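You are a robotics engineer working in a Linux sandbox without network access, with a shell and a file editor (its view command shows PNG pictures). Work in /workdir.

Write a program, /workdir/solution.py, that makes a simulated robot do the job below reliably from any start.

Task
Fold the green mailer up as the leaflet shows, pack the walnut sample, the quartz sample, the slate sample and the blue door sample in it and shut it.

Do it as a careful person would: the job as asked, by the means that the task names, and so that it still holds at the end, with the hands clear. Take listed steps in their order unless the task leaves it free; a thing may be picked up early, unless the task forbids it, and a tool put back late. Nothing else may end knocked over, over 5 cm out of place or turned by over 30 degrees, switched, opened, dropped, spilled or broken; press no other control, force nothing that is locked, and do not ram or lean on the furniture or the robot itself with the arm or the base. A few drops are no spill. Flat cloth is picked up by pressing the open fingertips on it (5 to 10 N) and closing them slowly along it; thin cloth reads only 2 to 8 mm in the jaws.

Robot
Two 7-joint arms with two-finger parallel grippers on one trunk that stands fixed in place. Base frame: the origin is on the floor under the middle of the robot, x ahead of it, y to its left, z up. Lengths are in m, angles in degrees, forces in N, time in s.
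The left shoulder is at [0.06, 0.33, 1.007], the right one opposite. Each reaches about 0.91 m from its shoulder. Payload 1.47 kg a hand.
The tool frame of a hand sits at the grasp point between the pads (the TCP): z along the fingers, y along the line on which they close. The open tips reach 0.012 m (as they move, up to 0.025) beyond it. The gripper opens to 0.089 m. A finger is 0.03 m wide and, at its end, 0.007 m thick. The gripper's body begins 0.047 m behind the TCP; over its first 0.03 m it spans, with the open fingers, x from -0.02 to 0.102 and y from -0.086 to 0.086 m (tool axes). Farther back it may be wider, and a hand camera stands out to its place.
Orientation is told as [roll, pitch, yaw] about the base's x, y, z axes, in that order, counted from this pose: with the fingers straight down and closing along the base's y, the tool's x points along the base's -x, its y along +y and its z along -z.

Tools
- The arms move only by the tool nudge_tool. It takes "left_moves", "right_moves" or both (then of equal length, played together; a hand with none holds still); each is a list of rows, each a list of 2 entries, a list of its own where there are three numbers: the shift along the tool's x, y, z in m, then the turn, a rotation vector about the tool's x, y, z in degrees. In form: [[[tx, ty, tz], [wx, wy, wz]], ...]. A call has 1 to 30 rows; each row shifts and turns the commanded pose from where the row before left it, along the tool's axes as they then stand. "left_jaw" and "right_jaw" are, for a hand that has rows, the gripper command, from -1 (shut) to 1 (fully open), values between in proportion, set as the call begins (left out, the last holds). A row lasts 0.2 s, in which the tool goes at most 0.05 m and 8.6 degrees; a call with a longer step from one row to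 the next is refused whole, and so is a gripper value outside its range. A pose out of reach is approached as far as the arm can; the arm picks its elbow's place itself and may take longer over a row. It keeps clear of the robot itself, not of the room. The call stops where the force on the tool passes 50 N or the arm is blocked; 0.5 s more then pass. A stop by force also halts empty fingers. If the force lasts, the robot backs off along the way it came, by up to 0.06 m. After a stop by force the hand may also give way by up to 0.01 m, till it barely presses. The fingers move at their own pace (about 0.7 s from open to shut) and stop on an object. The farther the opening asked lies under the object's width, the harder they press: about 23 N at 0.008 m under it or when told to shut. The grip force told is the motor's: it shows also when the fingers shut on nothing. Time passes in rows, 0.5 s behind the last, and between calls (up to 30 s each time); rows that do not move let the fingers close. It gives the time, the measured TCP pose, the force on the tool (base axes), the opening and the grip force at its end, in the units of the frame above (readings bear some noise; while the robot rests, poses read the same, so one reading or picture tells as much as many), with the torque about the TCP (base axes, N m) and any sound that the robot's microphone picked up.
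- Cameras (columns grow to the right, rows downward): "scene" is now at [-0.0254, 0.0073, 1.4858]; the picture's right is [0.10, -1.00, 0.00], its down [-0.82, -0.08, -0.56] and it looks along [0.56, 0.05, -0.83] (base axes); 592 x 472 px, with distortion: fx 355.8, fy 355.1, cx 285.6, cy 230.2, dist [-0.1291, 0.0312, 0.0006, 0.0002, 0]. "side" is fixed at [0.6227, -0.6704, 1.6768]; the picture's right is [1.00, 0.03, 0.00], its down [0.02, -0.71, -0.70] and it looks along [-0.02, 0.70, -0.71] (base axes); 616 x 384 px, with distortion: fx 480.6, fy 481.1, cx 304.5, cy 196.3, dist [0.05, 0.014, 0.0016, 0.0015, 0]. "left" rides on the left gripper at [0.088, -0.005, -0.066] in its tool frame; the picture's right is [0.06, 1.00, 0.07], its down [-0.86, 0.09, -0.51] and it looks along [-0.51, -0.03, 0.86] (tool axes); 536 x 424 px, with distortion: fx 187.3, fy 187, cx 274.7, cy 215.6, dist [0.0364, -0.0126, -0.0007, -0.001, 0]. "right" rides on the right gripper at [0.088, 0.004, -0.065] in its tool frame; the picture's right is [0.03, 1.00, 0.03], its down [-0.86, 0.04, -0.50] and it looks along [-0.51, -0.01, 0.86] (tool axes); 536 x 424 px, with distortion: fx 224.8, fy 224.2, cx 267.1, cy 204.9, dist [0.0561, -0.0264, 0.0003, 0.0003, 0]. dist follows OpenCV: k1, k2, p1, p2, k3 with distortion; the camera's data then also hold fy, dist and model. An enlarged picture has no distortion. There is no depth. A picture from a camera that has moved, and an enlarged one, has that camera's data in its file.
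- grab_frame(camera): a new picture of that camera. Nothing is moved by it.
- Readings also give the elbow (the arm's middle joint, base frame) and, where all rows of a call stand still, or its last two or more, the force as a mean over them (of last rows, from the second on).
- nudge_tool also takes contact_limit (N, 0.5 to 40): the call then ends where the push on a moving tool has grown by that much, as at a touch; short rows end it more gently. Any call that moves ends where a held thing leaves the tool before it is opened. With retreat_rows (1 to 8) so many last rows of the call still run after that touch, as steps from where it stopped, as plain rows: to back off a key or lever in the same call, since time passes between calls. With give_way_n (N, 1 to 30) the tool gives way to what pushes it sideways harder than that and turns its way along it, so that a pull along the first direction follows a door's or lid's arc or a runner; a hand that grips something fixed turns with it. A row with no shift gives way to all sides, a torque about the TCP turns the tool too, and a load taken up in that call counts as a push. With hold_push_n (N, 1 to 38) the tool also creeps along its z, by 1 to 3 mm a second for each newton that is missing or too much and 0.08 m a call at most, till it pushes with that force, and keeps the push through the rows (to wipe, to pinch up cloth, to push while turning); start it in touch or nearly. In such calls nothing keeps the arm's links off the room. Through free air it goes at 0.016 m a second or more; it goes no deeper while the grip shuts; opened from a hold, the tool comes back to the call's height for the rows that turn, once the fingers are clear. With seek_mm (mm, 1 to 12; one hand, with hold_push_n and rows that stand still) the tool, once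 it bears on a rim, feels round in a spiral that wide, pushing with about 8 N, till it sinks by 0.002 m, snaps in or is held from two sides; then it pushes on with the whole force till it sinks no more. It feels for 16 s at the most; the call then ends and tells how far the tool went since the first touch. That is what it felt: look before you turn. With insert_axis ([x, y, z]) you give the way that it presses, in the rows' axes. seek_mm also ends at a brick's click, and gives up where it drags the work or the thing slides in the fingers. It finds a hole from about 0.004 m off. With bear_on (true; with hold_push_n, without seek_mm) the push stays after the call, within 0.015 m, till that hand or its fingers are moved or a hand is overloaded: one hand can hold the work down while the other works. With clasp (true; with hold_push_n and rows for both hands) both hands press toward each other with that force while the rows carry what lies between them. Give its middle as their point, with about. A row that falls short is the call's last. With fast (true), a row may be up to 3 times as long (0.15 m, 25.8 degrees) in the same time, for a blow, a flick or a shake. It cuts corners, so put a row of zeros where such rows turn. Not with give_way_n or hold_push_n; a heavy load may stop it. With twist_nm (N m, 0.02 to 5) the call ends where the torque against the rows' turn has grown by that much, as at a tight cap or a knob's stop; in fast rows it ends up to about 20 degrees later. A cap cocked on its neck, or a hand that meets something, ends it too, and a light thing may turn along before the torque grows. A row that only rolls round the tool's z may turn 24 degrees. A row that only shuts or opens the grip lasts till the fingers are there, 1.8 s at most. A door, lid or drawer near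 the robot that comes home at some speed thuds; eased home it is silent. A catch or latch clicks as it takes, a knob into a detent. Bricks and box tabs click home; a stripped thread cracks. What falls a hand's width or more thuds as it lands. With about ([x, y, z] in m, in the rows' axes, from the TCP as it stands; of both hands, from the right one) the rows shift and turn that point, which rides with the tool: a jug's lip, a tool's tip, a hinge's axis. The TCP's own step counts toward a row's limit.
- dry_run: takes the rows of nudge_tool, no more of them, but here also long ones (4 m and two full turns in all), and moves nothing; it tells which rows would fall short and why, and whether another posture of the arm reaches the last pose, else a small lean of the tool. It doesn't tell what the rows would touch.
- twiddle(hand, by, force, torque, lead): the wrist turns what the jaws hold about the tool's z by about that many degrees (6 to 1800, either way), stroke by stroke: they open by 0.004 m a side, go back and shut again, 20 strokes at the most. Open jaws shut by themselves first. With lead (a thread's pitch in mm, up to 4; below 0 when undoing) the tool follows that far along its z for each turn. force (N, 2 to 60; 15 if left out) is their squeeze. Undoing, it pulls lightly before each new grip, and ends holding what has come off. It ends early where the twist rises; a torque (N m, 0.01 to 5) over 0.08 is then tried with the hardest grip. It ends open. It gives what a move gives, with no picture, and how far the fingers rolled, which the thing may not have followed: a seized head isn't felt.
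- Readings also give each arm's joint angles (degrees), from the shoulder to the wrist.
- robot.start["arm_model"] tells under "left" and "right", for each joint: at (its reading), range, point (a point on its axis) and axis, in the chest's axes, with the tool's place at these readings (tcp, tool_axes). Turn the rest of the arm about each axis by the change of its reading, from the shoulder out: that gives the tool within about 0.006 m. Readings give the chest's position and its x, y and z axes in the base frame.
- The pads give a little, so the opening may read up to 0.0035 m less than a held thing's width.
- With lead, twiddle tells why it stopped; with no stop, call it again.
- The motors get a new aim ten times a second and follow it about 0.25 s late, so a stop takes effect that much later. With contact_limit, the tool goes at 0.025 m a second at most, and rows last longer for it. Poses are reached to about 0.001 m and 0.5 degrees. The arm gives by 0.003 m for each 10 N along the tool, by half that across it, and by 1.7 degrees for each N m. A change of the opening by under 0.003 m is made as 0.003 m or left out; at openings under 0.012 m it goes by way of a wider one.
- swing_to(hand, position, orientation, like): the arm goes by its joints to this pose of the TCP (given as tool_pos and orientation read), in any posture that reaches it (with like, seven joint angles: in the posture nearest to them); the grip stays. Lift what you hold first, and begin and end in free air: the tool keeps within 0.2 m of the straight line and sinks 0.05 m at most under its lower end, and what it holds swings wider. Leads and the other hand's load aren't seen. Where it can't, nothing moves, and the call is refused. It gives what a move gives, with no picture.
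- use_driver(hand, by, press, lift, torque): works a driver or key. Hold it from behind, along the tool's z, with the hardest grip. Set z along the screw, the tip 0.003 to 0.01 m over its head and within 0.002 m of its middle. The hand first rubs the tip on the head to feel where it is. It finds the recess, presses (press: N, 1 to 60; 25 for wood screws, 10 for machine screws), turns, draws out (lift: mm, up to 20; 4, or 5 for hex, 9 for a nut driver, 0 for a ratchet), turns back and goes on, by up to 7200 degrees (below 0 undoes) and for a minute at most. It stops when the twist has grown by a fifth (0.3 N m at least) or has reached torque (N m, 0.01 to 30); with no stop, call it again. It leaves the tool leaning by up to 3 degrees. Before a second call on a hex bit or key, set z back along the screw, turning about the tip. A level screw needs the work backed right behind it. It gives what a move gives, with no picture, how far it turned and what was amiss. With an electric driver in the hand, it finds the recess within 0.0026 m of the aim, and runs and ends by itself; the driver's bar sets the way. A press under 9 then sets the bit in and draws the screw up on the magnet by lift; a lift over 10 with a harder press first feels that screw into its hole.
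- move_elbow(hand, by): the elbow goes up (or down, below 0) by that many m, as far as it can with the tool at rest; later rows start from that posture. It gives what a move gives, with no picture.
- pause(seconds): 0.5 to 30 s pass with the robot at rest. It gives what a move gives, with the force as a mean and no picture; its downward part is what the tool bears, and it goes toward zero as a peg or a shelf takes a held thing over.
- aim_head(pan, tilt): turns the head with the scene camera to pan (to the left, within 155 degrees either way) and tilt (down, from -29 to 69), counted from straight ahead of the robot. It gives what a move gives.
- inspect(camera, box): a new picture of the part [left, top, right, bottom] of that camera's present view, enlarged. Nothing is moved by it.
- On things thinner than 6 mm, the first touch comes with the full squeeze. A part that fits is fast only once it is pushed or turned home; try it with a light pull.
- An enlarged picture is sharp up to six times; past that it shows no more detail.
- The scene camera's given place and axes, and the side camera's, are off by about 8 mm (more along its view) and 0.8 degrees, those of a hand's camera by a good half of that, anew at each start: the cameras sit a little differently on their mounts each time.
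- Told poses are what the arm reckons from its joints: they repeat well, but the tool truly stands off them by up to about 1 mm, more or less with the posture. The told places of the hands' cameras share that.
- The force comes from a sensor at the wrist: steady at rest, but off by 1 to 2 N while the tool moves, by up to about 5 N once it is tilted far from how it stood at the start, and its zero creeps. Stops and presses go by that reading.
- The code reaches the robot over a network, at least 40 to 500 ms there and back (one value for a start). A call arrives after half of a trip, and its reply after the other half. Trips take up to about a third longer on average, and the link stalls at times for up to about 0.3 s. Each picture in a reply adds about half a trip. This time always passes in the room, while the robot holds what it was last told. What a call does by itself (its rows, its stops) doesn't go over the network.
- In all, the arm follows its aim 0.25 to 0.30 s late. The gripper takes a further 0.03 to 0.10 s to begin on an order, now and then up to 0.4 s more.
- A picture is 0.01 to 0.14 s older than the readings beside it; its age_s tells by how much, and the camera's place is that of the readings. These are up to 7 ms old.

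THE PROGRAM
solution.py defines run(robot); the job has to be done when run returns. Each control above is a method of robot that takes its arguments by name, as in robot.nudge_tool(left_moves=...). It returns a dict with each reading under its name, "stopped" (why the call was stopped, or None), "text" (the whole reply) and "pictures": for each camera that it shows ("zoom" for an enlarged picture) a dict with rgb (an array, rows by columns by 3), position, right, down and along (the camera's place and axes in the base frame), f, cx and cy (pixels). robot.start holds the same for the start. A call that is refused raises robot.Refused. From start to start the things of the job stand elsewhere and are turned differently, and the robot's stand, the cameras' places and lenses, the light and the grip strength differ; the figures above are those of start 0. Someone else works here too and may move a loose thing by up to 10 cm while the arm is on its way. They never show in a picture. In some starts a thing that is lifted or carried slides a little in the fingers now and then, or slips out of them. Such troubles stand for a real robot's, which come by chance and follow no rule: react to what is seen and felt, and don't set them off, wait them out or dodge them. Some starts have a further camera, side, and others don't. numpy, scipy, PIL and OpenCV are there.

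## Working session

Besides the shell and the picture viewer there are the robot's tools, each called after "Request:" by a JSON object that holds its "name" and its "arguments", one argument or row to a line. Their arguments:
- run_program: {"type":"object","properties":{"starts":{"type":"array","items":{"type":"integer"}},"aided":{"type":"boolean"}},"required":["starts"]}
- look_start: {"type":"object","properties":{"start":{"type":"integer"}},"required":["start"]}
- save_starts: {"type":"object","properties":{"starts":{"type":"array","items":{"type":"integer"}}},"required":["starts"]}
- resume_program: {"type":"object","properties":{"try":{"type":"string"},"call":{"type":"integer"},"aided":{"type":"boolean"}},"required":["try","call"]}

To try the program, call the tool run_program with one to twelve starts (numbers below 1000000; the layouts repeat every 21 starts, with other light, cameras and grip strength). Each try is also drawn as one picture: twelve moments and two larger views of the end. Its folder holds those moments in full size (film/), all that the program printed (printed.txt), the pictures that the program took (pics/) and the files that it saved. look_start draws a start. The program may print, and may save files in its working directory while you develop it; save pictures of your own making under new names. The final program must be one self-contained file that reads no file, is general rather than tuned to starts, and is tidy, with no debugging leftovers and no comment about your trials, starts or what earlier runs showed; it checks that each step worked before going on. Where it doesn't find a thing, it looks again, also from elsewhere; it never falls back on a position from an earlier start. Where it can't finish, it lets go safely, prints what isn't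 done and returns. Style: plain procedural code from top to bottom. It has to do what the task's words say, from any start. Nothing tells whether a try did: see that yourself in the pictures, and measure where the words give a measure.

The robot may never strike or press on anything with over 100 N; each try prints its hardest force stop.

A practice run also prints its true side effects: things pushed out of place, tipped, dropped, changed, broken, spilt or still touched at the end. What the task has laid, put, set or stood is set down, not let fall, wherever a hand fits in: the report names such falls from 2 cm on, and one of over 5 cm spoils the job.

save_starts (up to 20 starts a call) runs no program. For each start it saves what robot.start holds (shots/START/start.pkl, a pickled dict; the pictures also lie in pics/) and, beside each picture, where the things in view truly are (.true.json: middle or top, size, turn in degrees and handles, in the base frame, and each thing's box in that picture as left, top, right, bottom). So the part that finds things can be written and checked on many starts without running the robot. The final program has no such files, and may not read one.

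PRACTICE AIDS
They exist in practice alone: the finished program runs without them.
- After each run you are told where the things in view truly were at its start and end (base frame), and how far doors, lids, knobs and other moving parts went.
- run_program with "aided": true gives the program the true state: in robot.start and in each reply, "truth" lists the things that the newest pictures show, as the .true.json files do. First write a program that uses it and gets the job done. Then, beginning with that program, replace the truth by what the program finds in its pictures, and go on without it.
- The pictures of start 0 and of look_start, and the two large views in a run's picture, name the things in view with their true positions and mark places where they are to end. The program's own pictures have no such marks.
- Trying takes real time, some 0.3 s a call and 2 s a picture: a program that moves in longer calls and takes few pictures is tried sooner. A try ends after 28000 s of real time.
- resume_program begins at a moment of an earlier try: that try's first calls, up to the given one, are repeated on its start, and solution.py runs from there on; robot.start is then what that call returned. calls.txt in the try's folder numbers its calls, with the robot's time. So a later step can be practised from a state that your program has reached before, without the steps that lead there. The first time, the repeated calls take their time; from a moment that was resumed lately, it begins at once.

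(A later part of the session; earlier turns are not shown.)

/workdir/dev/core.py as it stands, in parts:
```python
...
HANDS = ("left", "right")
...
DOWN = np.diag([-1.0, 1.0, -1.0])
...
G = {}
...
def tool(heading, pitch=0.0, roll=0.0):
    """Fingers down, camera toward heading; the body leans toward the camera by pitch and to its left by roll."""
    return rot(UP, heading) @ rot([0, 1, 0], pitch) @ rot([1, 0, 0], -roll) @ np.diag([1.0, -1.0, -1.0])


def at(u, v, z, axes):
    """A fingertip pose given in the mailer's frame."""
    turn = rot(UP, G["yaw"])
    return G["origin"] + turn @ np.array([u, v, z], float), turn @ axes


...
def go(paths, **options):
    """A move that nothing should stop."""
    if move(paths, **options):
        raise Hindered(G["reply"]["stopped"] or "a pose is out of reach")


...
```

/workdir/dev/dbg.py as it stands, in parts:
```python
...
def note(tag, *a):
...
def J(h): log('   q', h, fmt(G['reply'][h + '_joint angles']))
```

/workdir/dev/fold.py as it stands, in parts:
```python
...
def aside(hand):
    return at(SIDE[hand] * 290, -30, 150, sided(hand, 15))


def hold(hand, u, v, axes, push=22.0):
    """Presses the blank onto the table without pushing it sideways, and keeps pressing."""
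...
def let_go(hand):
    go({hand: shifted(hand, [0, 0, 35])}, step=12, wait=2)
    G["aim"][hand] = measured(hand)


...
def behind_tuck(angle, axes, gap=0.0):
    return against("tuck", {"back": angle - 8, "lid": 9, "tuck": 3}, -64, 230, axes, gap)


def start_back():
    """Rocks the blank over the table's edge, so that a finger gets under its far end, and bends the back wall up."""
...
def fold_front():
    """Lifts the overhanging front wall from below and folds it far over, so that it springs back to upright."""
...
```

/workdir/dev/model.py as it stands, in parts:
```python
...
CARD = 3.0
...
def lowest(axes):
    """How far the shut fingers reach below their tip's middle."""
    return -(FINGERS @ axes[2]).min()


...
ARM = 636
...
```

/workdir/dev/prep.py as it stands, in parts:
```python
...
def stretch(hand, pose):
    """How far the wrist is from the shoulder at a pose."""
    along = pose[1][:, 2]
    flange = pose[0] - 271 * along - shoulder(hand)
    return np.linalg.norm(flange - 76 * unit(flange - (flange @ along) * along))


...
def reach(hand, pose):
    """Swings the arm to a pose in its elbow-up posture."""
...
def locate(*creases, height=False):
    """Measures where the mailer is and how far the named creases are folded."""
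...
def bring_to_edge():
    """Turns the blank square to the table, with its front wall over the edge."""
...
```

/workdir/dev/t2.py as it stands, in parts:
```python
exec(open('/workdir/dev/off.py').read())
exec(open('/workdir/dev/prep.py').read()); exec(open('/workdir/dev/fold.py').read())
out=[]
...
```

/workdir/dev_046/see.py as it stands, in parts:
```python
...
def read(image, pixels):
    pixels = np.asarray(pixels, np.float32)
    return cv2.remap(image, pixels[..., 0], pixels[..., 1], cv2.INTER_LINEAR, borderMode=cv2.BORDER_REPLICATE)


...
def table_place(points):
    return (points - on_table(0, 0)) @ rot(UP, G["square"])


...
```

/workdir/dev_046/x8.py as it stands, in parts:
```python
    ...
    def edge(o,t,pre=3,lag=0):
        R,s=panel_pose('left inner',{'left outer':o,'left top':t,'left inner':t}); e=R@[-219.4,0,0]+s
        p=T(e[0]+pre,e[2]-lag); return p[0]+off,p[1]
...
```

```bash
cd /workdir && cat dev/prep.py
```

```text
# ---------------------------------------------------------------- looking around

def shoulder(hand):
    return np.array([60.0, -330 * SIDE[hand], 1007])


def wrist_turn(hand, pose):
    """The bearing of a pose from the shoulder, and about how far the last joint is turned there; both count outward."""
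    x, y, _ = pose[0] - shoulder(hand)
    bearing = -SIDE[hand] * np.degrees(np.arctan2(y, x))
    return bearing, wrap(-SIDE[hand] * np.degrees(np.arctan2(pose[1][0, 1], -pose[1][1, 1])) - bearing)


def stretch(hand, pose):
    """How far the wrist is from the shoulder at a pose."""
    along = pose[1][:, 2]
    flange = pose[0] - 271 * along - shoulder(hand)
    return np.linalg.norm(flange - 76 * unit(flange - (flange @ along) * along))


def reachable(hand, pose):
    return 180 < stretch(hand, pose) < ARM and abs(wrist_turn(hand, pose)[1]) < 150


def reach(hand, pose):
    """Swings the arm to a pose in its elbow-up posture."""
    bearing, turn = wrist_turn(hand, pose)
    like = [-bearing, 10, 0, 115, 0, 55, turn]
    try:
        swing(hand, pose, like)
    except G["robot"].Refused:
        point, axes = G["aim"][hand]
        move({hand: [(np.array([*point[:2], 1000]), axes), (shoulder(hand) + [380, -100 * SIDE[hand], 0], axes)]})
        swing(hand, pose, like)


def rest(*hands):
    for hand in hands:
        pose = shoulder(hand) + [280, -190 * SIDE[hand], -20], tool(-70 * SIDE[hand])
        if np.linalg.norm(G["aim"][hand][0] - pose[0]) > 5:
            reach(hand, pose)


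def mailer_points():
    return np.vstack([placed(name, RIMS[name][0], G["folds"], G["origin"], G["yaw"]) for name in PANELS])


def turn_head(pan):
    if G.get("pan") != pan:
        G["pan"], G["reply"] = pan, G["robot"].aim_head(pan=pan, tilt=50)
    return grab("scene")


def locate(*creases, height=False):
    """Measures where the mailer is and how far the named creases are folded."""
    expected = dict(G["folds"])
    loose = [name for name in PANELS if name in creases or name in expected and name.split()[-1] in ("lid", "tuck", "wing")]
    for pan in (None, 0, 20, -20):
        if pan is not None:
            G["folds"] = dict(expected)
            spot_mailer(turn_head(pan))
        pic = zoom("scene", mailer_points(), 40)
        fit_mailer([pic], height=height, reaches=(30, 24, 16, 12, 8, 4))
        for name in creases:
            scan_crease(pic, name)
        seen = fit_mailer([pic], loose, height=height, reaches=(8, 6, 4, 2, 2))
        note("locate", pic, seen, creases)
        if seen > (0.7 if pan is None else 0.58):
            return
    raise Unfinished("the mailer can't be made out")


def open_top(pic, points):
    """Whether points lie on the part of the table that a camera sees free of the leaflet, the tray and the hands."""
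    depth, left, _ = table_place(points).T
    behind, beside, _ = ((points - G["leaflet"][0]) @ rot(UP, G["leaflet"][1])).T
    free = (depth > 5) & (depth < 620) & (left > G["ends"][0]) & (left < G["ends"][1])
    free &= (behind < -10) | (abs(beside) > LEAFLET_WIDTH / 2 + 10 + 0.3 * behind)
    sight = (points - pic["place"]) / np.linalg.norm(points - pic["place"], axis=1)[:, None]
    for hand, (point, axes) in G["aim"].items():
        for back, radius in [(25, 60)] if hand == pic["name"] else [(60, 95), (160, 95), (260, 95)]:
            free &= np.linalg.norm(np.cross(sight, point - back * axes[:, 2] - pic["place"]), axis=1) > radius
    if "left outer" in G["folds"]:
        near = free & (np.linalg.norm(points - G["origin"], axis=1) < 200)
        free[near] = ~covered(pic, points[near], 5)
    return free


def best_block(pic, place, radius):
    """The sample near a place, lying flat or else on its edge."""
    flat = find_blocks(pic, place, radius, 1, 1)[0]
    return flat if flat[0] > CLEAR else max(flat, find_blocks(pic, place, radius, 1, 1, ON_EDGE)[0], key=lambda block: block[0])


def table_view(where):
    """A picture of the table from the head at a pan, or from a hand."""
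    if where not in HANDS:
        return turn_head(where)
    reach(where, (np.array([600, -250 * SIDE[where], G["origin"][2] + 290]), tool(0, -20)))
    move({where: G["aim"][where]}, jaws={where: 0}, wait=2)
    return grab(where)


def find_samples(count, views=(0, 25, -25, *HANDS)):
    """Up to so many samples on the table, each as the middle of its foot and the direction of its length."""
    samples = []
    for where in views:
        view = table_view(where)
        for _, place, _ in find_blocks(view, np.array([520, 0, G["origin"][2]]), 780, 10 / 3, count + 2, allowed=open_top):
            if len(samples) < count and all(np.linalg.norm(place - other) > 38 for other, _ in samples):
                pic = zoom(view["name"], place[None], 90)
                score, place, yaw = best_block(pic, place, 45)
                note("sample", pic, score, place, yaw)
                if score > CLEAR and all(np.linalg.norm(place - other) > 38 for other, _ in samples) and open_top(pic, place[None])[0]:
                    samples.append((place, yaw))
        rest(*HANDS)
        if len(samples) == count:
            break
    if where:
        turn_head(0)
    return samples


def feel_table():
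    """Finds the blank, and the table's height by touching it."""
    eye = turn_head(0)["place"]
    for _ in range(3):
        spot_mailer(turn_head(0))
        locate(height=True)
        middle = at(*MIDDLE, CARD, DOWN)[0]
        hand = "left" if middle[1] > 0 else "right"
        axes = upright(hand, middle)
        move({hand: (middle + 70 * UP, axes)}, jaws={hand: 0}, wait=2)
        move({hand: (middle - 70 * UP, axes)}, step=5, contact_limit=4)
        felt, z = G["reply"]["stopped"], measured(hand)[0][2] - lowest(axes) - CARD
        move({hand: shifted(hand, [0, 0, 120])})
        rest(hand)
        if felt:
            G["origin"] = eye + (G["origin"] - eye) * (z - eye[2]) / (G["origin"][2] - eye[2])
            return
    raise Unfinished("the table wasn't felt")


def calibrate(hands):
    """Finds how the head's camera and those of these hands sit on their mounts, from several views of the flat blank."""
    for _ in range(3):
        pics, mounts = [], dict(G["mount"])
        for hand in hands:
            away = (at(*MIDDLE, 0, DOWN)[0] - shoulder(hand)) * [1, 1, 0] + [30, 0, 0]
            point = np.array([*(shoulder(hand) + unit(away) * min(np.linalg.norm(away), 620))[:2], G["origin"][2] + 270])
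            for heading in (-80, 5, 90):
                move({hand: (point, tool(-SIDE[hand] * heading))}, jaws={hand: 89}, wait=3)
                pics.append(zoom(hand, mailer_points(), 30))
            rest(hand)
        spot_mailer(turn_head(0))
        pics.append(zoom("scene", mailer_points(), 40))
        fit_mailer(pics[-1:], reaches=(30, 24, 16, 12, 8))
        fit_mailer(pics[:-1], reaches=(50, 40, 30, 24, 16))
        seen = fit_mailer(pics, cameras=("scene", *hands), reaches=(50, 40, 30, 24, 16, 12, 8, 4, 2, 2, 2))
        note("calibrate", pics, seen)
        if seen > 0.6:
            return pics
        G["mount"] = mounts
    raise Unfinished("the cameras don't agree on the blank")


def survey():
    """Finds the table's edge and ends, and the leaflet."""
    pic = turn_head(0)
    find_edge([pic], 240, 560, np.arange(-24, 24.1, 0.5), 420)
    find_ends(pic)
    note("table", pic, find_leaflet(pic))


# ---------------------------------------------------------------- handling the samples

def upright(hand, point):
    """The most upright tool that reaches a point."""
    x, y, _ = point - shoulder(hand)
    choices = [tool(np.degrees(np.arctan2(y, x)), pitch) for pitch in (0, -15, -30, -45)]
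    return next((axes for axes in choices if reachable(hand, (point, axes))), choices[-1])


def shortening(gap):
    """How far open fingertips stay behind shut ones."""
    return 54.3 - np.sqrt(55 ** 2 - (gap / 2 - 9) ** 2)


def grip_pose(place, axes, width):
    return place + (6 + 15 * abs(axes[2, 0])) * UP + shortening(width) * axes[:, 2], axes


def obstacles(samples):
    """Points on the leaflet, on the standing parts of the mailer and on the given samples."""
    left, up = (a.ravel() for a in np.meshgrid(np.linspace(-230, 230, 24), np.linspace(0, 360, 19)))
    foot, yaw = G["leaflet"]
    mailer = mailer_points()
    return np.vstack([leaflet_points(foot - rot(UP, yaw) @ [25, 0, 0], yaw, left, up), mailer[mailer[:, 2] > G["origin"][2] + 6]]
                     + [grid(place + 16 * UP, turn, (30, 20), 10).reshape(-1, 3) for place, turn in samples])


def clashes(pose, width, points):
    """How many of the points the open hand would meet on its way down to a pose."""
    x, y, z = ((np.vstack([points, points - 25 * UP]) - pose[0]) @ pose[1]).T
    parts = (-19, 19, width / 2 + 26, -20, 60), (-24, 24, 94, 55, 110), (-70, 46, 62, 85, 330), (0, 122, 24, 75, 175)
    return sum(((x > a) & (x < b) & (abs(y) < half) & (-z > near) & (-z < far)).sum() for a, b, half, near, far in parts)


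def grips(sample, hands, widths, pitches, points):
    """The ways to take a sample, best first: cost, hand, heading, pitch and the width between the pads."""
    (place, yaw), found = sample, []
    for hand in hands:
        for width in widths:
            for turn in (0, 180, 20, -20, 200, 160) if len(pitches) > 1 else (0, 180):
                for pitch in pitches:
                    heading = yaw + turn + 90 * (width == SAMPLE[0])
                    pose = grip_pose(place, tool(heading, pitch), width)
                    if reachable(hand, pose):
                        cost = abs(pitch) + 0.1 * abs(wrist_turn(hand, pose)[1] + 30) + 0.15 * SIDE[hand] * place[1]
                        found.append((cost + 100 * (turn % 180 > 0) + 200 * clashes(pose, width, points), hand, heading, pitch, width))
    return sorted(found)


def pick(sample, hand, heading, pitch, width):
    """Looks at a sample from close by and closes the hand on it. Gives its place and the hand's heading, or None."""
    place, before = sample
    point, axes = grip_pose(place, tool(heading, pitch), width)
    hover = point - 80 * axes[:, 2] + 40 * UP, axes
    reach(hand, hover)
    move({hand: hover}, jaws={hand: 89}, wait=1)
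    pic = zoom(hand, place[None], 90)
    score, place, yaw = best_block(pic, place, 45)
    note("sample", pic, score, place, yaw)
    heading += wrap(yaw - before, 180)
    point, axes = grip_pose(place, tool(heading, pitch), width)
    if score < CLEAR or abs(wrist_turn(hand, (point, axes))[1]) > 165:
        return None
    if not move({hand: (point + 22 * UP, axes)}, step=20, jaws={hand: width + 26}, wait=2):
        if not move({hand: (point, axes)}, step=5, contact_limit=5):
            move({hand: (point, axes)}, jaws={hand: width - 15})
            if abs(opening(hand) - width + 1) < 4:
                return place, heading
    move({hand: G["aim"][hand]}, jaws={hand: width + 26})
    move({hand: [shifted(hand, [0, 0, 25]), hover]}, step=20)
    return None


def lower(hand, pose):
    """Lowers the held sample from over a pose until it stands. Gives how far above the pose that is."""
    move({hand: (pose[0] - 5 * UP, pose[1])}, step=4, contact_limit=3)
    return measured(hand)[0][2] - pose[0][2]


def release(hand, gap):
    move({hand: G["aim"][hand]}, jaws={hand: gap})
    move({hand: shifted(hand, [0, 0, 20])}, step=7)


def route(hand, start, heading, end, pitch, width, points):
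    """Poses that carry a sample low over the table from one place to another, clear of these points and of the edge."""
    def pose(place):
        turn = wrist_turn(hand, (place, DOWN))[0] - wrist_turn(hand, (start, DOWN))[0]
        return grip_pose(place + CARRY * UP, tool(heading - SIDE[hand] * turn, pitch), width)

    def cost(via):
        way = np.vstack([np.linspace(start, via, 8), np.linspace(via, end, 8)])
        length = np.linalg.norm(via - start) + np.linalg.norm(via - end)
        hits = sum(clashes(pose(place), width + 20, points) for place in way) + 20 * (not reachable(hand, pose(via)))
        return length + 100 * hits + 20 * max(0, 110 - table_place(via)[0])

    via = min(grid((start + end) / 2, 0, (200, 200), 50).reshape(-1, 3), key=cost)
    return [pose(place) for place in (start, via, end)]


def lay_down(hand, heading, place, pitch, width, way):
    """Carries the held sample along a way and puts it on the table."""
    down = grip_pose(place, tool(heading, pitch), width)
    if not move({hand: way + [(down[0] + CARRY * UP, down[1]), (down[0] + 8 * UP, down[1])]}, step=30, wait=1):
        lower(hand, down)
    release(hand, width + 22)
    move({hand: shifted(hand, 10 * UP - 80 * G["aim"][hand][1][:, 2])})


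def in_the_way(points):
    """How far samples at these points would reach into the room that sliding, turning and folding the blank take."""
    start, spot = at(*MIDDLE, 0, DOWN)[0], turning_spot()
    depth = 310 - np.linalg.norm(points - spot, axis=1)
    for share in np.linspace(0.1, 1, 10):
        u, v, _ = ((points - G["origin"] - share * (spot - start)) @ rot(UP, G["yaw"])).T
        for half, front, back in ((222, -53, 53), (140, -109, 200), (81, 0, 261)):
            depth = np.maximum(depth, 35 + 30 * share - np.hypot(np.maximum(abs(u) - half, 0), v - np.clip(v, front, back)))
    ahead, aside, _ = (points - folding_spot()).T
    return np.max([depth, np.minimum(450 - abs(aside), 80 - abs(ahead + 10)), np.minimum(190 - abs(aside), 330 - ahead)], axis=0)


def parking(sample, grip, others):
    """The nearest place and heading at which a gripped sample is out of the way and can later be taken for packing."""
    (place, yaw), (_, hand, heading, pitch, width) = sample, grip
    spots = on_table(np.arange(110, 480, 15.0), np.arange(G["ends"][0] + 70, G["ends"][1] - 70, 15)[:, None]).reshape(-1, 3)
    points = obstacles(others)
    crowding = np.maximum(0, 85 - np.linalg.norm(spots[:, None] - points, axis=2).min(1))
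    cost = np.linalg.norm(spots - place, axis=1) + 0.5 * np.linalg.norm(spots - folding_spot(), axis=1)
    cost += 20 * (np.maximum(0, in_the_way(spots) + 20) + crowding) + 2000 * (abs(spots[:, 1]) > 1.05 * spots[:, 0])
    for spot in spots[cost.argsort()]:
        for turn in (0, 40, -40):
            pose = grip_pose(spot, tool(heading + turn, pitch), width)
            if reachable(hand, pose) and not clashes(pose, width, points) and packable((spot + [25, 0, 0], yaw + turn), points):
                return spot, heading + turn
    raise Unfinished("there is no room to put a sample aside")


def packable(sample, points):
    hand = "left" if sample[0][1] > folding_spot()[1] else "right"
    return all(any(grip[0] < 150 for grip in grips(sample, [hand], SAMPLE[:1], [pitch], points)) for pitch in (0, 18))


def put_aside(sample, others, attempt):
    choices = grips(sample, HANDS, SAMPLE[:2], (0, -15, -30, -45), obstacles(others))
    if not choices:
        raise Unfinished("a sample is out of reach")
    choices = [grip for grip in choices if grip[0] < choices[0][0] + 60]
    _, hand, heading, pitch, width = grip = choices[attempt % len(choices)]
    spot, last = parking(sample, grip, others)
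    note("park", sample[0], grip, spot, last)
    taken = pick(sample, hand, heading, pitch, width)
    if taken:
        lay_down(hand, last, spot, pitch, width, route(hand, *taken, spot, pitch, width, obstacles(others))[:-1])
    rest(hand)
    return bool(taken)


def clear_table():
    misses = 0
    for _ in range(10):
        samples = G["samples"] = find_samples(4)
        depth = in_the_way(np.array([place for place, _ in samples]).reshape(-1, 3))
        if not (depth > 0).any():
            return
        first = max(np.flatnonzero(depth > 0), key=lambda i: abs(samples[i][0][1]))
        misses = 0 if put_aside(samples.pop(first), samples, misses // 2) else misses + 1


# ---------------------------------------------------------------- bringing the blank to the table's edge

def work_line():
    return np.clip(0.3 * np.mean(G["ends"]), -50, 50)


def turning_spot():
    return on_table(145, work_line() - 110 * sin(G["square"]))


def folding_spot():
    return np.array([np.clip(G["edge"] + 150, 520, 575), work_line(), G["origin"][2]])


def corner_pose(hand, corner, middle, yaw, z=0.0, heading=90):
    """A fingertip on the table in a corner of a blank that lies so. Far out, it leans toward the shoulder."""
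    turn = rot(UP, yaw)
    point = middle + turn @ [corner[0] - MIDDLE[0], corner[1] - MIDDLE[1], z]
    away = (point - shoulder(hand)) * [1, 1, 0]
    lean = np.interp(np.linalg.norm(away), [660, 780], [0, 22]) * (unit(away) @ turn[:, 0])
    return point + 5 * abs(sin(lean)) * UP, turn @ rot([0, 1, 0], -lean) @ tool(heading)


def cage_room(cage, middle, yaw, points, overhang):
    """The least room that the fingertips in a cage have: to the table's edge, the arms' reach, each other and the points."""
    poses = [corner_pose(hand, corner, middle, yaw) for hand, corner in zip(HANDS, cage)]
    return min(min(table_place(pose[0])[0] + overhang, ARM - stretch(hand, pose), np.linalg.norm(points - pose[0], axis=1).min() - 30,
                   (poses[0][0] - poses[1][0])[1] - 170) for hand, pose in zip(HANDS, poses))


def next_stroke(goal, points):
    """The cage to use now and the pose to bring the blank to with it, on the best way to a goal. None if no cage fits."""
    here = at(*MIDDLE, 0, DOWN)[0], G["yaw"]
    places = grid(turning_spot(), G["square"], (50, 25), 25)[:, ::2].reshape(-1, 3)
    poses = [here, goal] + [(place, G["yaw"] + turn) for turn in range(0, 360, 10) for place in places]
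    room = np.array([[cage_room(cage, *pose, points, 60 if i < 2 else -15) for i, pose in enumerate(poses)] for cage in CAGES])
    if room[:, 0].max() < 0:
        return None
    tight = np.exp(-np.maximum(room, -100) / 10) + 20 * (room < 0)
    tight += [max(0, 250 - np.linalg.norm(points - place, axis=1).min()) / 20 + np.linalg.norm(place - goal[0]) / 1000 for place, _ in poses]
    to_go = np.where(np.arange(len(poses)) == 1, 0, np.inf)
    for _ in range(6):
        to_go = np.minimum(to_go, (tight + 1 + (tight + to_go).min(1, keepdims=True)).min(0))
    to_go[0] = np.inf
    if not in_middle():
        to_go[:2] = to_go[2 + len(places):] = np.inf
    cage, pose = np.unravel_index((tight[:, :1] + tight + to_go).argmin(), tight.shape)
    note("stroke", int(cage), poses[pose][0], float(poses[pose][1]), room[cage, [0, pose]], float(to_go[pose]))
    return CAGES[cage], *poses[pose]


def slide(cage, middle, yaw):
    """Sets the two fingertips in a cage and slides the blank to a pose."""
    start, turn, paths = at(*MIDDLE, 0, DOWN)[0], wrap(yaw - G["yaw"]), {}
    beyond = middle + 5 * unit(middle - start)
    for hand, corner in zip(HANDS, cage):
        halfway = corner_pose(hand, corner, (start + middle) / 2, G["yaw"] + turn / 2)
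        heading = 90 if abs(wrist_turn(hand, halfway)[1]) < 90 else -90
        low = -2.5 if table_place(at(*corner, 0, DOWN)[0])[0] > -5 else 1
        keys = [(0, 75), (0, 8)] + [(share, low) for share in np.linspace(0, 1, 3 + int(abs(turn) / 4))] + [(1, 10), (1, 75)]
        paths[hand] = [corner_pose(hand, corner, start + share * (beyond - start), G["yaw"] + share * turn, z, heading) for share, z in keys]
        reach(hand, paths[hand][0])
    for part, step in ((slice(1, 2), 18), (slice(2, 3), 4), (slice(3, -2), 15)):
        if move({h: paths[h][part] for h in HANDS}, step=step, jaws=dict.fromkeys(HANDS, 0), wait=1):
            break
        note("cage", *HANDS)
    move({h: [shifted(h, [0, 0, 10]), shifted(h, [0, 0, 75])] for h in HANDS})
    G["origin"], G["yaw"] = middle - rot(UP, yaw) @ [*MIDDLE, 0], wrap(yaw)


def drag():
    """Presses one fingertip on the blank and draws it part of the way to the turning spot."""
    start = at(*MIDDLE, CARD, DOWN)[0]
    way = (turning_spot() - start) * [1, 1, 0]
    way *= min(1, 90 / np.linalg.norm(way))
    point = min((at(0, v, CARD, DOWN)[0] - 0.2 * way for v in (0, 160)), key=lambda p: np.linalg.norm(p - turning_spot()))
    hand = "left" if point[1] > 0 else "right"
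    axes = upright(hand, point)
    point += lowest(axes) * UP
    reach(hand, (point + 75 * UP, axes))
    if not move({hand: [(point + z * UP, axes) for z in (50, 30, 15, 6, 0, -4, -4)]}, jaws={hand: 0}):
        move({hand: (point + way - 4 * UP, axes)}, step=20)
    move({hand: [shifted(hand, [0, 0, 10]), shifted(hand, [0, 0, 75])]})
    G["origin"] = G["origin"] + 0.7 * way


def in_middle():
    return np.linalg.norm(at(*MIDDLE, 0, DOWN)[0] - turning_spot()) < 85


def bring_to_edge():
    """Turns the blank square to the table, with its front wall over the edge."""
    for _ in range(12):
        goal = on_table(56 + MIDDLE[1], table_place(turning_spot())[1]), max(G["square"], -6) - 90
        short, aside, _ = table_place(goal[0]) - table_place(at(*MIDDLE, 0, DOWN)[0])
        if abs(wrap(goal[1] - G["yaw"])) < 3.5 and abs(short) < 6 and abs(aside) < 20:
            return
        stroke = next_stroke(goal, obstacles(G["samples"]))
        if stroke:
            slide(*stroke)
        else:
            drag()
        rest(*HANDS)
        locate()
    raise Unfinished("the blank doesn't come to the table's edge")


def lay_out():
    """Finds everything, clears the room that the work needs and brings the blank to the table's edge."""
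    rest(*HANDS)
    feel_table()
    calibrate(["left" if G["origin"][1] > 0 else "right"])
    survey()
    clear_table()
    locate()
    bring_to_edge()
    find_edge(calibrate(HANDS)[:-1], G["edge"] - 30, G["edge"] + 30, G["square"] + np.arange(-3, 3.1, 0.5), 420)
    log("edge", G["edge"], G["square"])
```

```bash
cd /workdir && ./lg 050_start18 "raise the" 200 | head -70; sed -n '/^def start_back/,/^def fold_front/p' runs/049_start1/solution.py
```

```text
runs/050_start18
== raise the back wall 123 223.4
#125 seesaw l -120.0,230.4,17.5 e 0.0,0.4,0.2 F -0.8,-1.4,-0.2 r 29.6,-106.6,-11.3 e -0.4,0.4,-0.2 F -0.0,-0.1,1.7 F=-3 |0.0,-5.1,18.5,0.6 tilt 19
   q left -15,45,17,103,72,54,-140
   q right 6,12,35,146,-17,25,45
#127 over l -63.2,229.8,17.1 e 0.8,-0.2,-0.2 F -0.9,-1.5,-0.2 r 125.4,5.2,17.7 e 0.4,0.2,-0.3 F -0.4,-0.2,1.0 |3.3,-13.4,6.5,0.3 tilt 6
#133 hold r 125.1,5.0,10.4 e 0.4,5.0,9.3 F -0.2,-0.8,21.9 B=5 lid=4 Rbe=5 Rout=6 |3.2,-13.4,9.5,0.2 tilt 6
   q right -17,20,30,134,42,36,54
#135 B l -64.0,-4.0,173.4 e -0.0,0.1,0.1 F -0.8,-0.6,0.4 r 125.2,5.0,10.4 e 0.5,5.0,9.3 F -0.3,-0.9,22.1 |2.6,-13.8,-0.5,0.5
   q left -10,-11,26,150,93,56,-133
#139 locate 0.91 424,-21,745 -79.0 B:4 |-0.4,-0.3,-0.5,0.0
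== raise the back wall 139 267.2
#139 stroke 3 472,-4,745 -77.5 25,34 0.0
#142 cage l -151.0,71.8,7.8 e -1.0,-0.2,-0.2 F -0.8,-0.3,0.2 r 150.1,-71.8,7.6 e 0.1,0.2,-0.4 F -0.2,-0.1,0.2 |-0.4,-0.2,-0.5,0.0
#143 cage l -150.8,72.0,0.1 e -0.8,0.0,2.6 F -2.2,-2.5,5.8 r 150.0,-71.8,1.2 e -0.0,0.2,0.2 F -0.1,-0.1,0.1 |-0.3,-0.2,-0.5,0.0
#144 cage l -159.5,86.1,0.0 e 1.2,-1.0,2.5 F 1.6,-3.4,6.6 r 143.7,-51.9,0.7 e 0.7,-3.0,-0.3 F 2.0,-6.1,3.4 Rfe=-3 |-4.4,7.8,-0.5,3.1
#148 locate 0.87 432,-16,745 -75.7 |-0.8,-0.3,-0.5,-0.1
#150 seesaw l -120.3,230.4,17.2 e -0.3,0.4,-0.0 F -1.5,-1.1,0.0 r 30.0,-107.6,-11.9 e 0.0,-0.6,0.3 F 0.6,-0.7,1.3 F=-2 lid=6 |-1.0,-4.3,15.5,0.8 tilt 18
   q left -9,40,8,109,81,56,-144
   q right 6,11,35,148,-15,24,40
#152 over l -63.9,230.8,16.7 e 0.1,0.8,-0.5 F -1.5,-1.1,-0.1 r 125.5,4.9,17.7 e 0.5,-0.1,-0.3 F -0.4,0.2,-0.2 lid=9 |1.1,-9.8,3.5,0.8 tilt 5
#158 hold r 124.8,4.8,10.2 e 0.4,4.7,9.9 F -1.3,0.2,21.3 B=3 lid=11 Rbe=3 Rout=3 |1.1,-9.8,5.5,0.8 tilt 3
   q right -15,21,28,132,40,38,53
#160 B l -64.6,-4.6,173.7 e -0.6,-0.5,0.3 F -1.0,-1.2,0.4 r 124.8,4.8,10.2 e 0.4,4.7,9.9 F -1.3,0.2,21.3 |0.8,-10.2,-0.5,1.1
   q left 1,-14,18,154,97,51,-132
#164 locate 0.91 423,-20,745 -74.7 B:12 |-0.5,-0.4,-0.5,0.1
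== raise the back wall 164 323.9
#166 seesaw l -119.0,230.0,16.9 e 1.0,0.0,-0.4 F -0.8,-0.8,0.2 r 29.8,-106.9,-14.9 e -0.2,0.1,0.2 F -0.7,-0.1,1.1 lid=18 |-0.6,-4.2,12.5,0.0 tilt 19
   q left -8,38,7,112,83,56,-146
   q right 3,10,38,149,-16,23,40
#168 over l -62.9,229.7,17.1 e 1.1,-0.3,-0.2 F -1.2,-1.4,0.3 r 124.5,4.8,18.0 e -0.5,-0.2,-0.0 F 0.0,0.0,0.1 lid=20 |0.8,-5.3,0.5,1.1
#174 hold r 125.0,5.3,10.1 e 0.6,4.8,10.0 F -1.0,-1.1,22.1 lid=20 |0.8,-5.3,-0.5,1.1
   q right -16,21,28,132,39,38,53
#176 B l -64.4,-4.4,173.6 e -0.4,-0.3,0.2 F -1.1,-1.4,-0.3 r 125.0,5.3,10.1 e 0.6,4.8,10.0 F -0.9,-1.2,22.1 B=6 |0.7,-5.2,-0.5,0.9
   q left 4,-17,18,156,100,50,-132
#180 locate 0.90 418,-22,745 -74.1 B:23 |-0.4,-0.3,-0.5,0.1
Traceback (most recent call last):
  File "solution.py", line 1578, in run
    work(*step)
    ~~~~^^^^^^^
  File "solution.py", line 1550, in work
    raise Unfinished("could not " + what)
<run_path>.Unfinished: could not raise the back wall

def start_back():
    """Rocks the blank over the table's edge, so that a finger gets under its far end, and bends the back wall up."""
    if G["folds"].get("back", 0) < 12:
        bring_to_edge()
    rocker, presser, lifter = tool(270), tool(270, 10), tool(0, -62)
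    low, depth = lowest(lifter) + 4, 1 - 0.31 * table_place(at(30, -94, 0, DOWN)[0])[0]
    reach("right", at(30, -109, 80, rocker))
    go({"right": at(30, -109, 10, rocker), "left": [at(-200, 170, 130, tool(60, -20)), at(-150, 215, 90, lifter), at(-125, 230, low + 15, lifter)]},
       jaws={"left": 0, "right": 0})
    go({"right": at(30, -108, CARD - depth, rocker), "left": at(-125, 230, low, lifter)}, step=4, wait=1)
    note("seesaw", *HANDS); J("left"); J("right")
    go({"left": at(-64, 230, low, lifter)}, step=20)
    go({"right": [at(30, -109, z, rocker) for z in (-4, 0, 4, 10, 40)] + [at(-15, 0, z, presser) for z in (40, 30, 20, 13)]})
    note("over", *HANDS)
    hold("right", -15, 0, presser)
    go({"left": [behind_tuck(a, lifter) for a in (15, 25, 35, 45, 55, 65, 75, 85, 96)]}, step=20, wait=12)
    note("B", *HANDS); J("left")
    go({"left": [behind_tuck(a, lifter) for a in (80, 65, 50, 38)] + [at(-200, 195, 110, lifter)]}, step=25)
    let_go("right")
    go({"left": [at(-290, 120, 150, tool(90)), aside("left")], "right": at(40, -40, 150, presser)})
    reach("right", aside("right"))
    G["folds"]["back"] = 47
    locate("back")
    return G["folds"]["back"] > 28


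def fold_front():
```

```bash
cd /workdir
python3 - <<'E'
import re
s=open('dev/fold.py').read()
a=s.index('def start_back():'); b=s.index('def fold_front():')
new='''def start_back():
    """Rocks the blank over the table's edge, so that a finger gets under its far end, and bends the back wall up."""
    if G["folds"].get("back", 0) < 20:
        bring_to_edge()
    rocker, presser, pusher = tool(270), tool(270, 30), tool(0, -62)
    lifter = next(tool(h, -62) for h in range(0, 31, 3) if h == 30 or stretch("left", at(-120, 222, 17, tool(h, -62))) < ARM)
    low, depth = lowest(lifter) + 4, 1 - 0.31 * table_place(at(30, -94, 0, DOWN)[0])[0]
    reach("right", at(30, -109, 80, rocker))
    go({"right": at(30, -109, 10, rocker), "left": [at(-200, 150, 130, tool(60, -20)), at(-130, 210, 90, lifter), at(-120, 226, low + 15, lifter)]},
       jaws={"left": 0, "right": 0})
    go({"right": at(30, -108, CARD - depth, rocker), "left": at(-120, 226, low, lifter)}, step=4, wait=1)
    note("seesaw", *HANDS); J("left"); J("right")
    go({"left": at(-62, 222, low, lifter)}, step=20)
    go({"right": [at(30, -109, z, rocker) for z in (-4, 0, 4, 10, 45)] + [at(-15, -15, z, presser) for z in (45, 35, 25, 19)]})
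    # Rocking makes the blank slide a little toward the edge.
    G["origin"] = at(2, -9, 0, DOWN)[0]
    note("over", *HANDS)
    hold("right", -17, -6, presser)
    go({"left": [behind_tuck(a, pusher if a > 50 else lifter) for a in range(16, 117, 10)]}, step=20, wait=12)
    note("B", *HANDS); J("left")
    go({"left": [behind_tuck(a, pusher) for a in (95, 80, 65, 50)] + [at(-170, 175, 135, tool(0, -55))]}, step=25)
    let_go("right")
    go({"left": [at(-290, 120, 150, tool(90)), aside("left")], "right": at(40, -40, 150, rocker)})
    reach("right", aside("right"))
    G["folds"]["back"] = 55
    locate("back", "lid")
    return G["folds"]["back"] > 45


'''
open('dev/fold.py','w').write(s[:a]+new+s[b:])
E
./rs; cat dev/see.py
```

```text
# ---------------------------------------------------------------- cameras

def picture(name, shot):
    rgb = np.asarray(shot["rgb"], np.float32)
    return dict(name=name, rgb=rgb, place=1000 * np.array(shot["position"], float), dist=shot.get("dist", np.zeros(5)),
                axes=np.array([shot["right"], shot["down"], shot["along"]], float).T,
                focal=np.array([shot["f"], shot.get("fy", shot["f"])]), middle=np.array([shot["cx"], shot["cy"]]))


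def project(pic, points):
    mount = G["mount"][pic["name"]]
    d = ((points - pic["place"]) @ pic["axes"] - mount[:3]) @ Rotation.from_rotvec(mount[3:], degrees=True).as_matrix()
    depth = np.maximum(d[..., 2], 0.45 * np.linalg.norm(d, axis=-1))
    x, y = d[..., 0] / depth, d[..., 1] / depth
    k1, k2, p1, p2, k3 = pic["dist"]
    r = np.minimum(x * x + y * y, 2)
    gain = 1 + r * (k1 + r * (k2 + r * k3))
    bent = x * gain + 2 * p1 * x * y + p2 * (r + 2 * x * x), y * gain + p1 * (r + 2 * y * y) + 2 * p2 * x * y
    return pic["middle"] + pic["focal"] * np.stack(bent, -1)


def read(image, pixels):
    pixels = np.asarray(pixels, np.float32)
    return cv2.remap(image, pixels[..., 0], pixels[..., 1], cv2.INTER_LINEAR, borderMode=cv2.BORDER_REPLICATE)


def shown(pic, pixels):
    return ((pixels > 2) & (pixels < np.array(pic["rgb"].shape[1::-1]) - 3)).all(-1)


def grid(middle, yaw, half, cell):
    """Level points in rows and columns along the two axes of a frame turned by yaw."""
    a, b = (np.arange(-(h // cell), h // cell + 1) * cell for h in half)
    turn = rot(UP, yaw)
    return middle + a[:, None, None] * turn[:, 0] + b[None, :, None] * turn[:, 1]


def grab(name):
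    G["lens"][name] = picture(name, G["robot"].grab_frame(camera=name)["pictures"][name])
    G["lens"][name]["tool"] = measured(name) if name in HANDS else None
    return G["lens"][name]


def zoom(name, points, margin):
    """An enlarged picture of these points and so many mm around them."""
    lens = G["lens"].get(name) or grab(name)
    if name in HANDS:
        (then, old), (now, new) = lens["tool"], measured(name)
        points = (points - now) @ new @ old.T + then
    pixels = project(lens, np.vstack([points + margin * way for way in np.vstack([np.eye(3), -np.eye(3)])]))
    size = np.array(lens["rgb"].shape[1::-1])
    span = size * min(1, (np.ptp(pixels, axis=0) / size).max())
    corner = np.clip((pixels.min(0) + pixels.max(0) - span) / 2, 0, size - span)
    return picture(name, G["robot"].inspect(camera=name, box=[int(c) for c in (*corner, *(corner + span))])["pictures"]["zoom"])


def green(pic):
    """How surely each pixel shows the mailer's green, from 0 to 1."""
    if "green" not in pic:
        r, g, b = np.moveaxis(cv2.GaussianBlur(pic["rgb"], (0, 0), 0.7), 2, 0)
        pic["green"] = np.clip(((g - r) / (g + r + 20) - 0.04) / 0.13, 0, 1) * np.clip((g - b) / 5, 0, 1) * np.clip((b - r + 14) / 10, 0, 1)
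    return pic["green"]


def tones(pic):
    """Brightness and two colour differences, all on a log scale."""
    if "tones" not in pic:
        r, g, b = np.moveaxis(np.log(cv2.GaussianBlur(pic["rgb"], (0, 0), 0.7) + 25), 2, 0)
        pic["tones"] = np.dstack([(r + g + b) / 3, 1.5 * (r - g), 1.5 * (g - b)])
    return pic["tones"]


# ---------------------------------------------------------------- finding the mailer

def placed(name, points, folds, origin, yaw):
    turn, shift = panel_pose(name, folds)
    return origin + (points @ turn.T + shift) @ rot(UP, yaw).T


def spot_mailer(pic):
    """Sets the mailer's rough place and turn by matching its outline over the whole table."""
    cell, middle = 4, np.array([600, 0, G["origin"][2]])
    points = grid(middle, 0, (600, 900), cell)
    pixels = project(pic, points)
    seen = (read(green(pic), pixels) * shown(pic, pixels)).astype(np.float32)
    found = []
    for yaw in range(0, 360, 5):
        shape = np.zeros((161, 161), np.float32)
        for name, panel in PANELS.items():
            rays = placed(name, np.array([(*p, CARD) for p in panel[3]]), G["folds"], G["origin"], yaw) - pic["place"]
            shadow = pic["place"] + rays * (middle[2] - pic["place"][2]) / rays[:, 2:] - G["origin"]
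            cv2.fillPoly(shape, [np.round(shadow[:, 1::-1] / cell + 80).astype(np.int32)], 1)
        match = cv2.filter2D(seen, -1, 2 * shape - cv2.dilate(shape, np.ones((13, 13))), borderType=cv2.BORDER_CONSTANT) / shape.sum()
        found.append((match.max(), yaw, points.reshape(-1, 3)[match.argmax()]))
    score, G["yaw"], G["origin"] = max(found, key=lambda f: f[0])
    return score


def rims():
    """Points along each panel's outline, their outward directions, and whether they lie on a cut edge."""
    result = {}
    for name, (_, _, _, outline) in PANELS.items():
        rows = []
        for a, b in zip(np.array(outline, float), np.roll(outline, -1, 0)):
            count = int(np.linalg.norm(b - a) // 5)
            rows += [(*(a + (b - a) * (k + 0.5) / count), 0, *unit([(b - a)[1], (a - b)[0], 0])) for k in range(count)]
        points, out = np.hsplit(np.array(rows), 2)
        result[name] = points, out, ~np.any([within(p[3], points + 0.5 * out) for p in PANELS.values()], 0)
    return result


RIMS = rims()


def covered(pic, points, reach):
    """Whether the mailer lies on the sight line to each point, at most that far behind it."""
    hit = np.zeros(len(points), bool)
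    for name, panel in PANELS.items():
        turn, shift = panel_pose(name, G["folds"])
        eye = (local(pic["place"]) - shift) @ turn
        rays = (points - pic["place"]) @ rot(UP, G["yaw"]) @ turn
        for face in (0, CARD):
            t = (face - eye[2]) / (rays[:, 2] + 1e-9)
            hit |= (t > 0) & ((t - 1) * np.linalg.norm(rays, axis=1) < reach) & within(panel[3], eye + t[:, None] * rays)
    return hit


def rim_profiles(pic, names, reach):
    """For each point where a panel's green should be seen to end: its panel, its place on the blank, the outward
    direction in the picture, the pixels along that direction, and how sharply the green falls off at each."""
    rows = []
    for name in names:
        points, out, cut = RIMS[name]
        turn, shift = panel_pose(name, G["folds"])
        sight = (local(pic["place"]) - shift) @ turn - points
        sight /= np.linalg.norm(sight, axis=1)[:, None]
        facing = (sight * out).sum(1)
        points = points + np.outer((sight[:, 2] > 0) ^ (~cut & (facing > 0)), [0, 0, CARD])
        near = placed(name, np.stack([points, points + np.cross(UP, out), points + 4 * out], 1), G["folds"], G["origin"], G["yaw"])
        rows.append([column[abs(sight[:, 2]) > 0.04] for column in (np.full(len(cut), name), points, near, cut & (facing > 0.45))])
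    panel, points, near, brown = (np.concatenate(column) for column in zip(*rows))
    pixels = project(pic, near)
    normal = (pixels[:, 1] - pixels[:, 0])[:, ::-1] * [1, -1]
    normal *= (np.sign((normal * (pixels[:, 2] - pixels[:, 0])).sum(1)) / (np.linalg.norm(normal, axis=1) + 1e-9))[:, None]
    keep = shown(pic, pixels[:, 0]) & ~covered(pic, near[:, 0], -4) & (brown | ~covered(pic, near[:, 2], 1000))
    line = pixels[keep, :1] + np.arange(-reach - 2, reach + 2.1, 0.5)[:, None] * normal[keep, None]
    level = read(green(pic), line) if keep.any() else line[..., 0]
    return panel[keep], points[keep], normal[keep], line[:, 4:-4], level[:, 1:-7] - level[:, 7:-1]


def rim_matches(pic, reach):
    """The rim points that are found within so many pixels, with where they are found; and their share of all."""
    panel, points, normal, line, fall = rim_profiles(pic, PANELS, reach)
    best = (fall * np.exp(-0.7 * np.linspace(-1, 1, fall.shape[1]) ** 2)).argmax(1)
    keep = np.flatnonzero(fall[np.arange(len(best)), best] > 0.4)
    target, normal = line[keep, best[keep]], normal[keep]
    if len(keep):
        offsets = np.arange(-3, 3.1, 0.5)
        slope = np.maximum(-np.diff(read(pic["rgb"][..., 1] - pic["rgb"][..., 0], target[:, None] + offsets[:, None] * normal[:, None])), 0.01) ** 3
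        target = target + normal * (slope @ (offsets[1:] - 0.25) / slope.sum(1))[:, None]
    return panel[keep], points[keep], normal, target, len(keep) / max(len(best), 40)


def fit_mailer(pics, creases=(), cameras=(), height=False, reaches=(16, 12, 8, 4, 2, 2)):
    """Refines the mailer's place, the named creases and the named cameras' mounts. Gives the least share of its rim seen."""
    def apply(x):
        G["origin"] = np.array([x[0], x[1], x[2] if height else G["origin"][2]])
        G["yaw"] = wrap(x[3])
        G["folds"].update(zip(creases, x[4:]))
        G["mount"].update(zip(cameras, x[4 + len(creases):].reshape(-1, 6)))

    def misses(x):
        apply(x)
        parts = [np.zeros(0)]
        for pic, (panel, points, normal, target, _) in zip(pics, found):
            world = points.copy()
            for name in set(panel):
                world[panel == name] = placed(name, points[panel == name], G["folds"], G["origin"], G["yaw"])
            parts.append(((project(pic, world) - target) * normal).sum(1))
        return np.concatenate(parts)

    prior = np.array([*G["origin"], G["yaw"], *(G["folds"].get(c, 0) for c in creases), *[0] * 6 * len(cameras)], float)
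    spread = np.array([50, 50, 50, 20] + [4] * len(creases) + [3, 3, 3, 0.3, 0.3, 0.3] * len(cameras))
    x = np.concatenate([prior[:4 + len(creases)]] + [G["mount"][c] for c in cameras])
    for reach in reaches:
        found = [rim_matches(pic, reach) for pic in pics]
        miss = misses(x)
        slopes = np.array([misses(x + 0.01 * e) - miss for e in np.eye(len(x))]) / 0.01
        step = np.zeros(len(x))
        for _ in range(8):
            weighted = slopes / (1 + ((miss + step @ slopes) / (0.35 * reach)) ** 2) / reach
            step = -np.linalg.solve(weighted @ slopes.T + np.diag(spread ** -2.0), weighted @ miss + (x - prior) / spread ** 2)
        x = x + step
        apply(x)
    return min(f[4] for f in found)


def scan_crease(pic, name):
    """Sets a crease to the angle at which the rims that turn with it fit the picture best."""
    moving = [name]
    for panel in PANELS:
        if PANELS[panel][0] in moving:
            moving.append(panel)
    expected, scores = G["folds"].get(name, 0), {}
    for angle in range(-21, 130, 3):
        G["folds"][name] = angle
        scores[angle] = (rim_profiles(pic, moving, 2)[4].max(1) - 0.3).sum() - 0.01 * abs(angle - expected)
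    G["folds"][name] = max(scores, key=scores.get)


# ---------------------------------------------------------------- finding the table, the leaflet and the samples

def line_strength(pic, points, across):
    """How much the colour changes across each row of points, along most of that row."""
    ahead, behind = project(pic, points + across), project(pic, points - across)
    change = np.linalg.norm(read(tones(pic), ahead) - read(tones(pic), behind), axis=-1)
    usable = shown(pic, ahead) & (read(green(pic), ahead) + read(green(pic), behind) < 0.5)
    ranked = np.sort(np.where(usable, change, np.inf), axis=1)
    count = usable.sum(1)
    return np.where(count > 0.25 * usable.shape[1], ranked[np.arange(len(count)), count // 3], 0)


def find_edge(pics, nearest, farthest, yaws, half):
    """Sets the table's front edge: its x at y = 0, and the direction that leads square onto the table."""
    found = []
    for yaw in yaws:
        points = grid(np.array([(nearest + farthest) / 2, 0, G["origin"][2]]), yaw, ((farthest - nearest) / 2, half), 2)[:, ::4]
        strength = sum(np.sqrt(line_strength(pic, points, rot(UP, yaw) @ [3, 0, 0])) for pic in pics)
        x, y, _ = points[strength.argmax(), 0]
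        found.append((strength.max(), x + y * sin(yaw) / cos(yaw), yaw))
    _, G["edge"], G["square"] = max(found)


def on_table(depth, left, z=0.0):
    """The point so far behind the table's edge and so far along it to the left."""
    return np.stack(np.broadcast_arrays(depth, left, z), -1) @ rot(UP, G["square"]).T + [G["edge"], 0, G["origin"][2]]


def table_place(points):
    return (points - on_table(0, 0)) @ rot(UP, G["square"])


def find_ends(pic):
    """Sets where the table ends on the right and on the left."""
    lefts = np.arange(-1000.0, 1000, 4)
    strength = ndimage.maximum_filter1d(line_strength(pic, on_table(np.arange(20, 520, 8), lefts[:, None]), rot(UP, G["square"]) @ [0, 6, 0]), 9)
    span = TABLE_WIDTH // 4
    first = (np.sqrt(strength[:-span]) + np.sqrt(strength[span:])).argmax()
    G["ends"] = lefts[first], lefts[first + span]


def leaflet_points(foot, yaw, left, up):
    """Points of a leaflet that stands with the middle of its foot there."""
    return foot + np.stack([up * sin(LEAFLET_LEAN), left, up * cos(LEAFLET_LEAN)], -1) @ rot(UP, yaw).T


def find_leaflet(pic):
    """Sets the place and turn of the leaflet, a light sheet, from its foot and its two sides."""
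    t = np.linspace(0.05, 0.95, 12)
    feet = on_table(np.arange(280, 700, 6.0), np.arange(G["ends"][0] + 200, G["ends"][1] - 200, 6)[:, None]).reshape(-1, 1, 3)
    light, found = np.log(pic["rgb"][..., 1:].mean(2) + 25), []
    for yaw in G["square"] + np.arange(-24, 25, 2):
        levels = []
        for inset in (5, -5):
            half = LEAFLET_WIDTH / 2 - inset
            left, up = np.r_[(2 * t - 1) * half, 0 * t + half, 0 * t - half], np.r_[0 * t + 1.5 * inset, 220 * t, 220 * t]
            levels.append(read(light, project(pic, leaflet_points(feet, yaw, left, up))))
        score = np.clip(levels[0] - levels[1], -0.1, 0.25).mean(1)
        found.append((score.max(), yaw, feet[score.argmax(), 0]))
    score, yaw, foot = max(found, key=lambda f: f[0])
    G["leaflet"] = foot, yaw
    return score


def block_scores(pic, middle, yaw, half, cell, size):
    """For a block of this size and turn, standing at each point of a grid: how clearly its four sides show."""
    points, lines, score = grid(middle, yaw, half, cell), [], 0
    for z in (size[2], 0):
        image = read(tones(pic), project(pic, points + z * UP))
        slopes = [np.roll(image, 1, axis) - np.roll(image, -1, axis) for axis in (0, 1)]
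        power = [(s * s).sum(-1, keepdims=True) for s in slopes]
        runs = (int(0.9 * size[1] / cell) | 1, 1), (1, int(0.9 * size[0] / cell) | 1)
        lines.append([np.linalg.norm(cv2.blur(s * p / (sum(power) + 1e-6) / (np.sqrt(sum(power)) + 0.1), run), axis=-1)
                      for s, p, run in zip(slopes, power, runs)])
    toward = (pic["place"] - points) @ rot(UP, yaw)
    for axis, (upper, lower) in enumerate(zip(*lines)):
        for sign in (-1, 1):
            side = np.where(sign * toward[..., axis] > 0, (upper + lower) / 2, upper)
            score = score + 0.25 / (0.01 + np.roll(side, -sign * round(size[axis] / 2 / cell), axis))
    inner = int(size[0] / 2 / cell) + 2
    keep = (slice(inner, -inner),) * 2
    return points[keep].reshape(-1, 3), (shown(pic, project(pic, points)) / score)[keep].ravel()


def find_blocks(pic, middle, radius, cell, count, size=SAMPLE, allowed=None):
    """The clearest blocks around a point, each as its score, the middle of its foot and the direction of its length."""
    rows, blocks = [], []
    for yaw in range(-90, 90, 10 if cell > 2 else 3):
        points, score = block_scores(pic, middle, yaw, (radius + 40, radius + 40), cell, size)
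        score *= (np.linalg.norm(points - middle, axis=1) < radius) & (allowed(pic, points) if allowed else True)
        best = np.argpartition(-score, 600)[:600]
        tops = points[best, None] + grid(size[2] * UP, yaw, (0.4 * size[0], 0.4 * size[1]), 12).reshape(-1, 3)
        bare = read(green(pic), project(pic, tops)).mean(1) < 0.3
        rows.append(np.column_stack([score[best] * bare, points[best], np.full(600, yaw)]))
    rows = np.vstack(rows)
    while len(rows) and len(blocks) < count:
        row = rows[rows[:, 0].argmax()]
        blocks.append((row[0], row[1:4], row[4]))
        rows = rows[np.linalg.norm(rows[:, 1:4] - row[1:4], axis=1) > 35]
    return blocks
```

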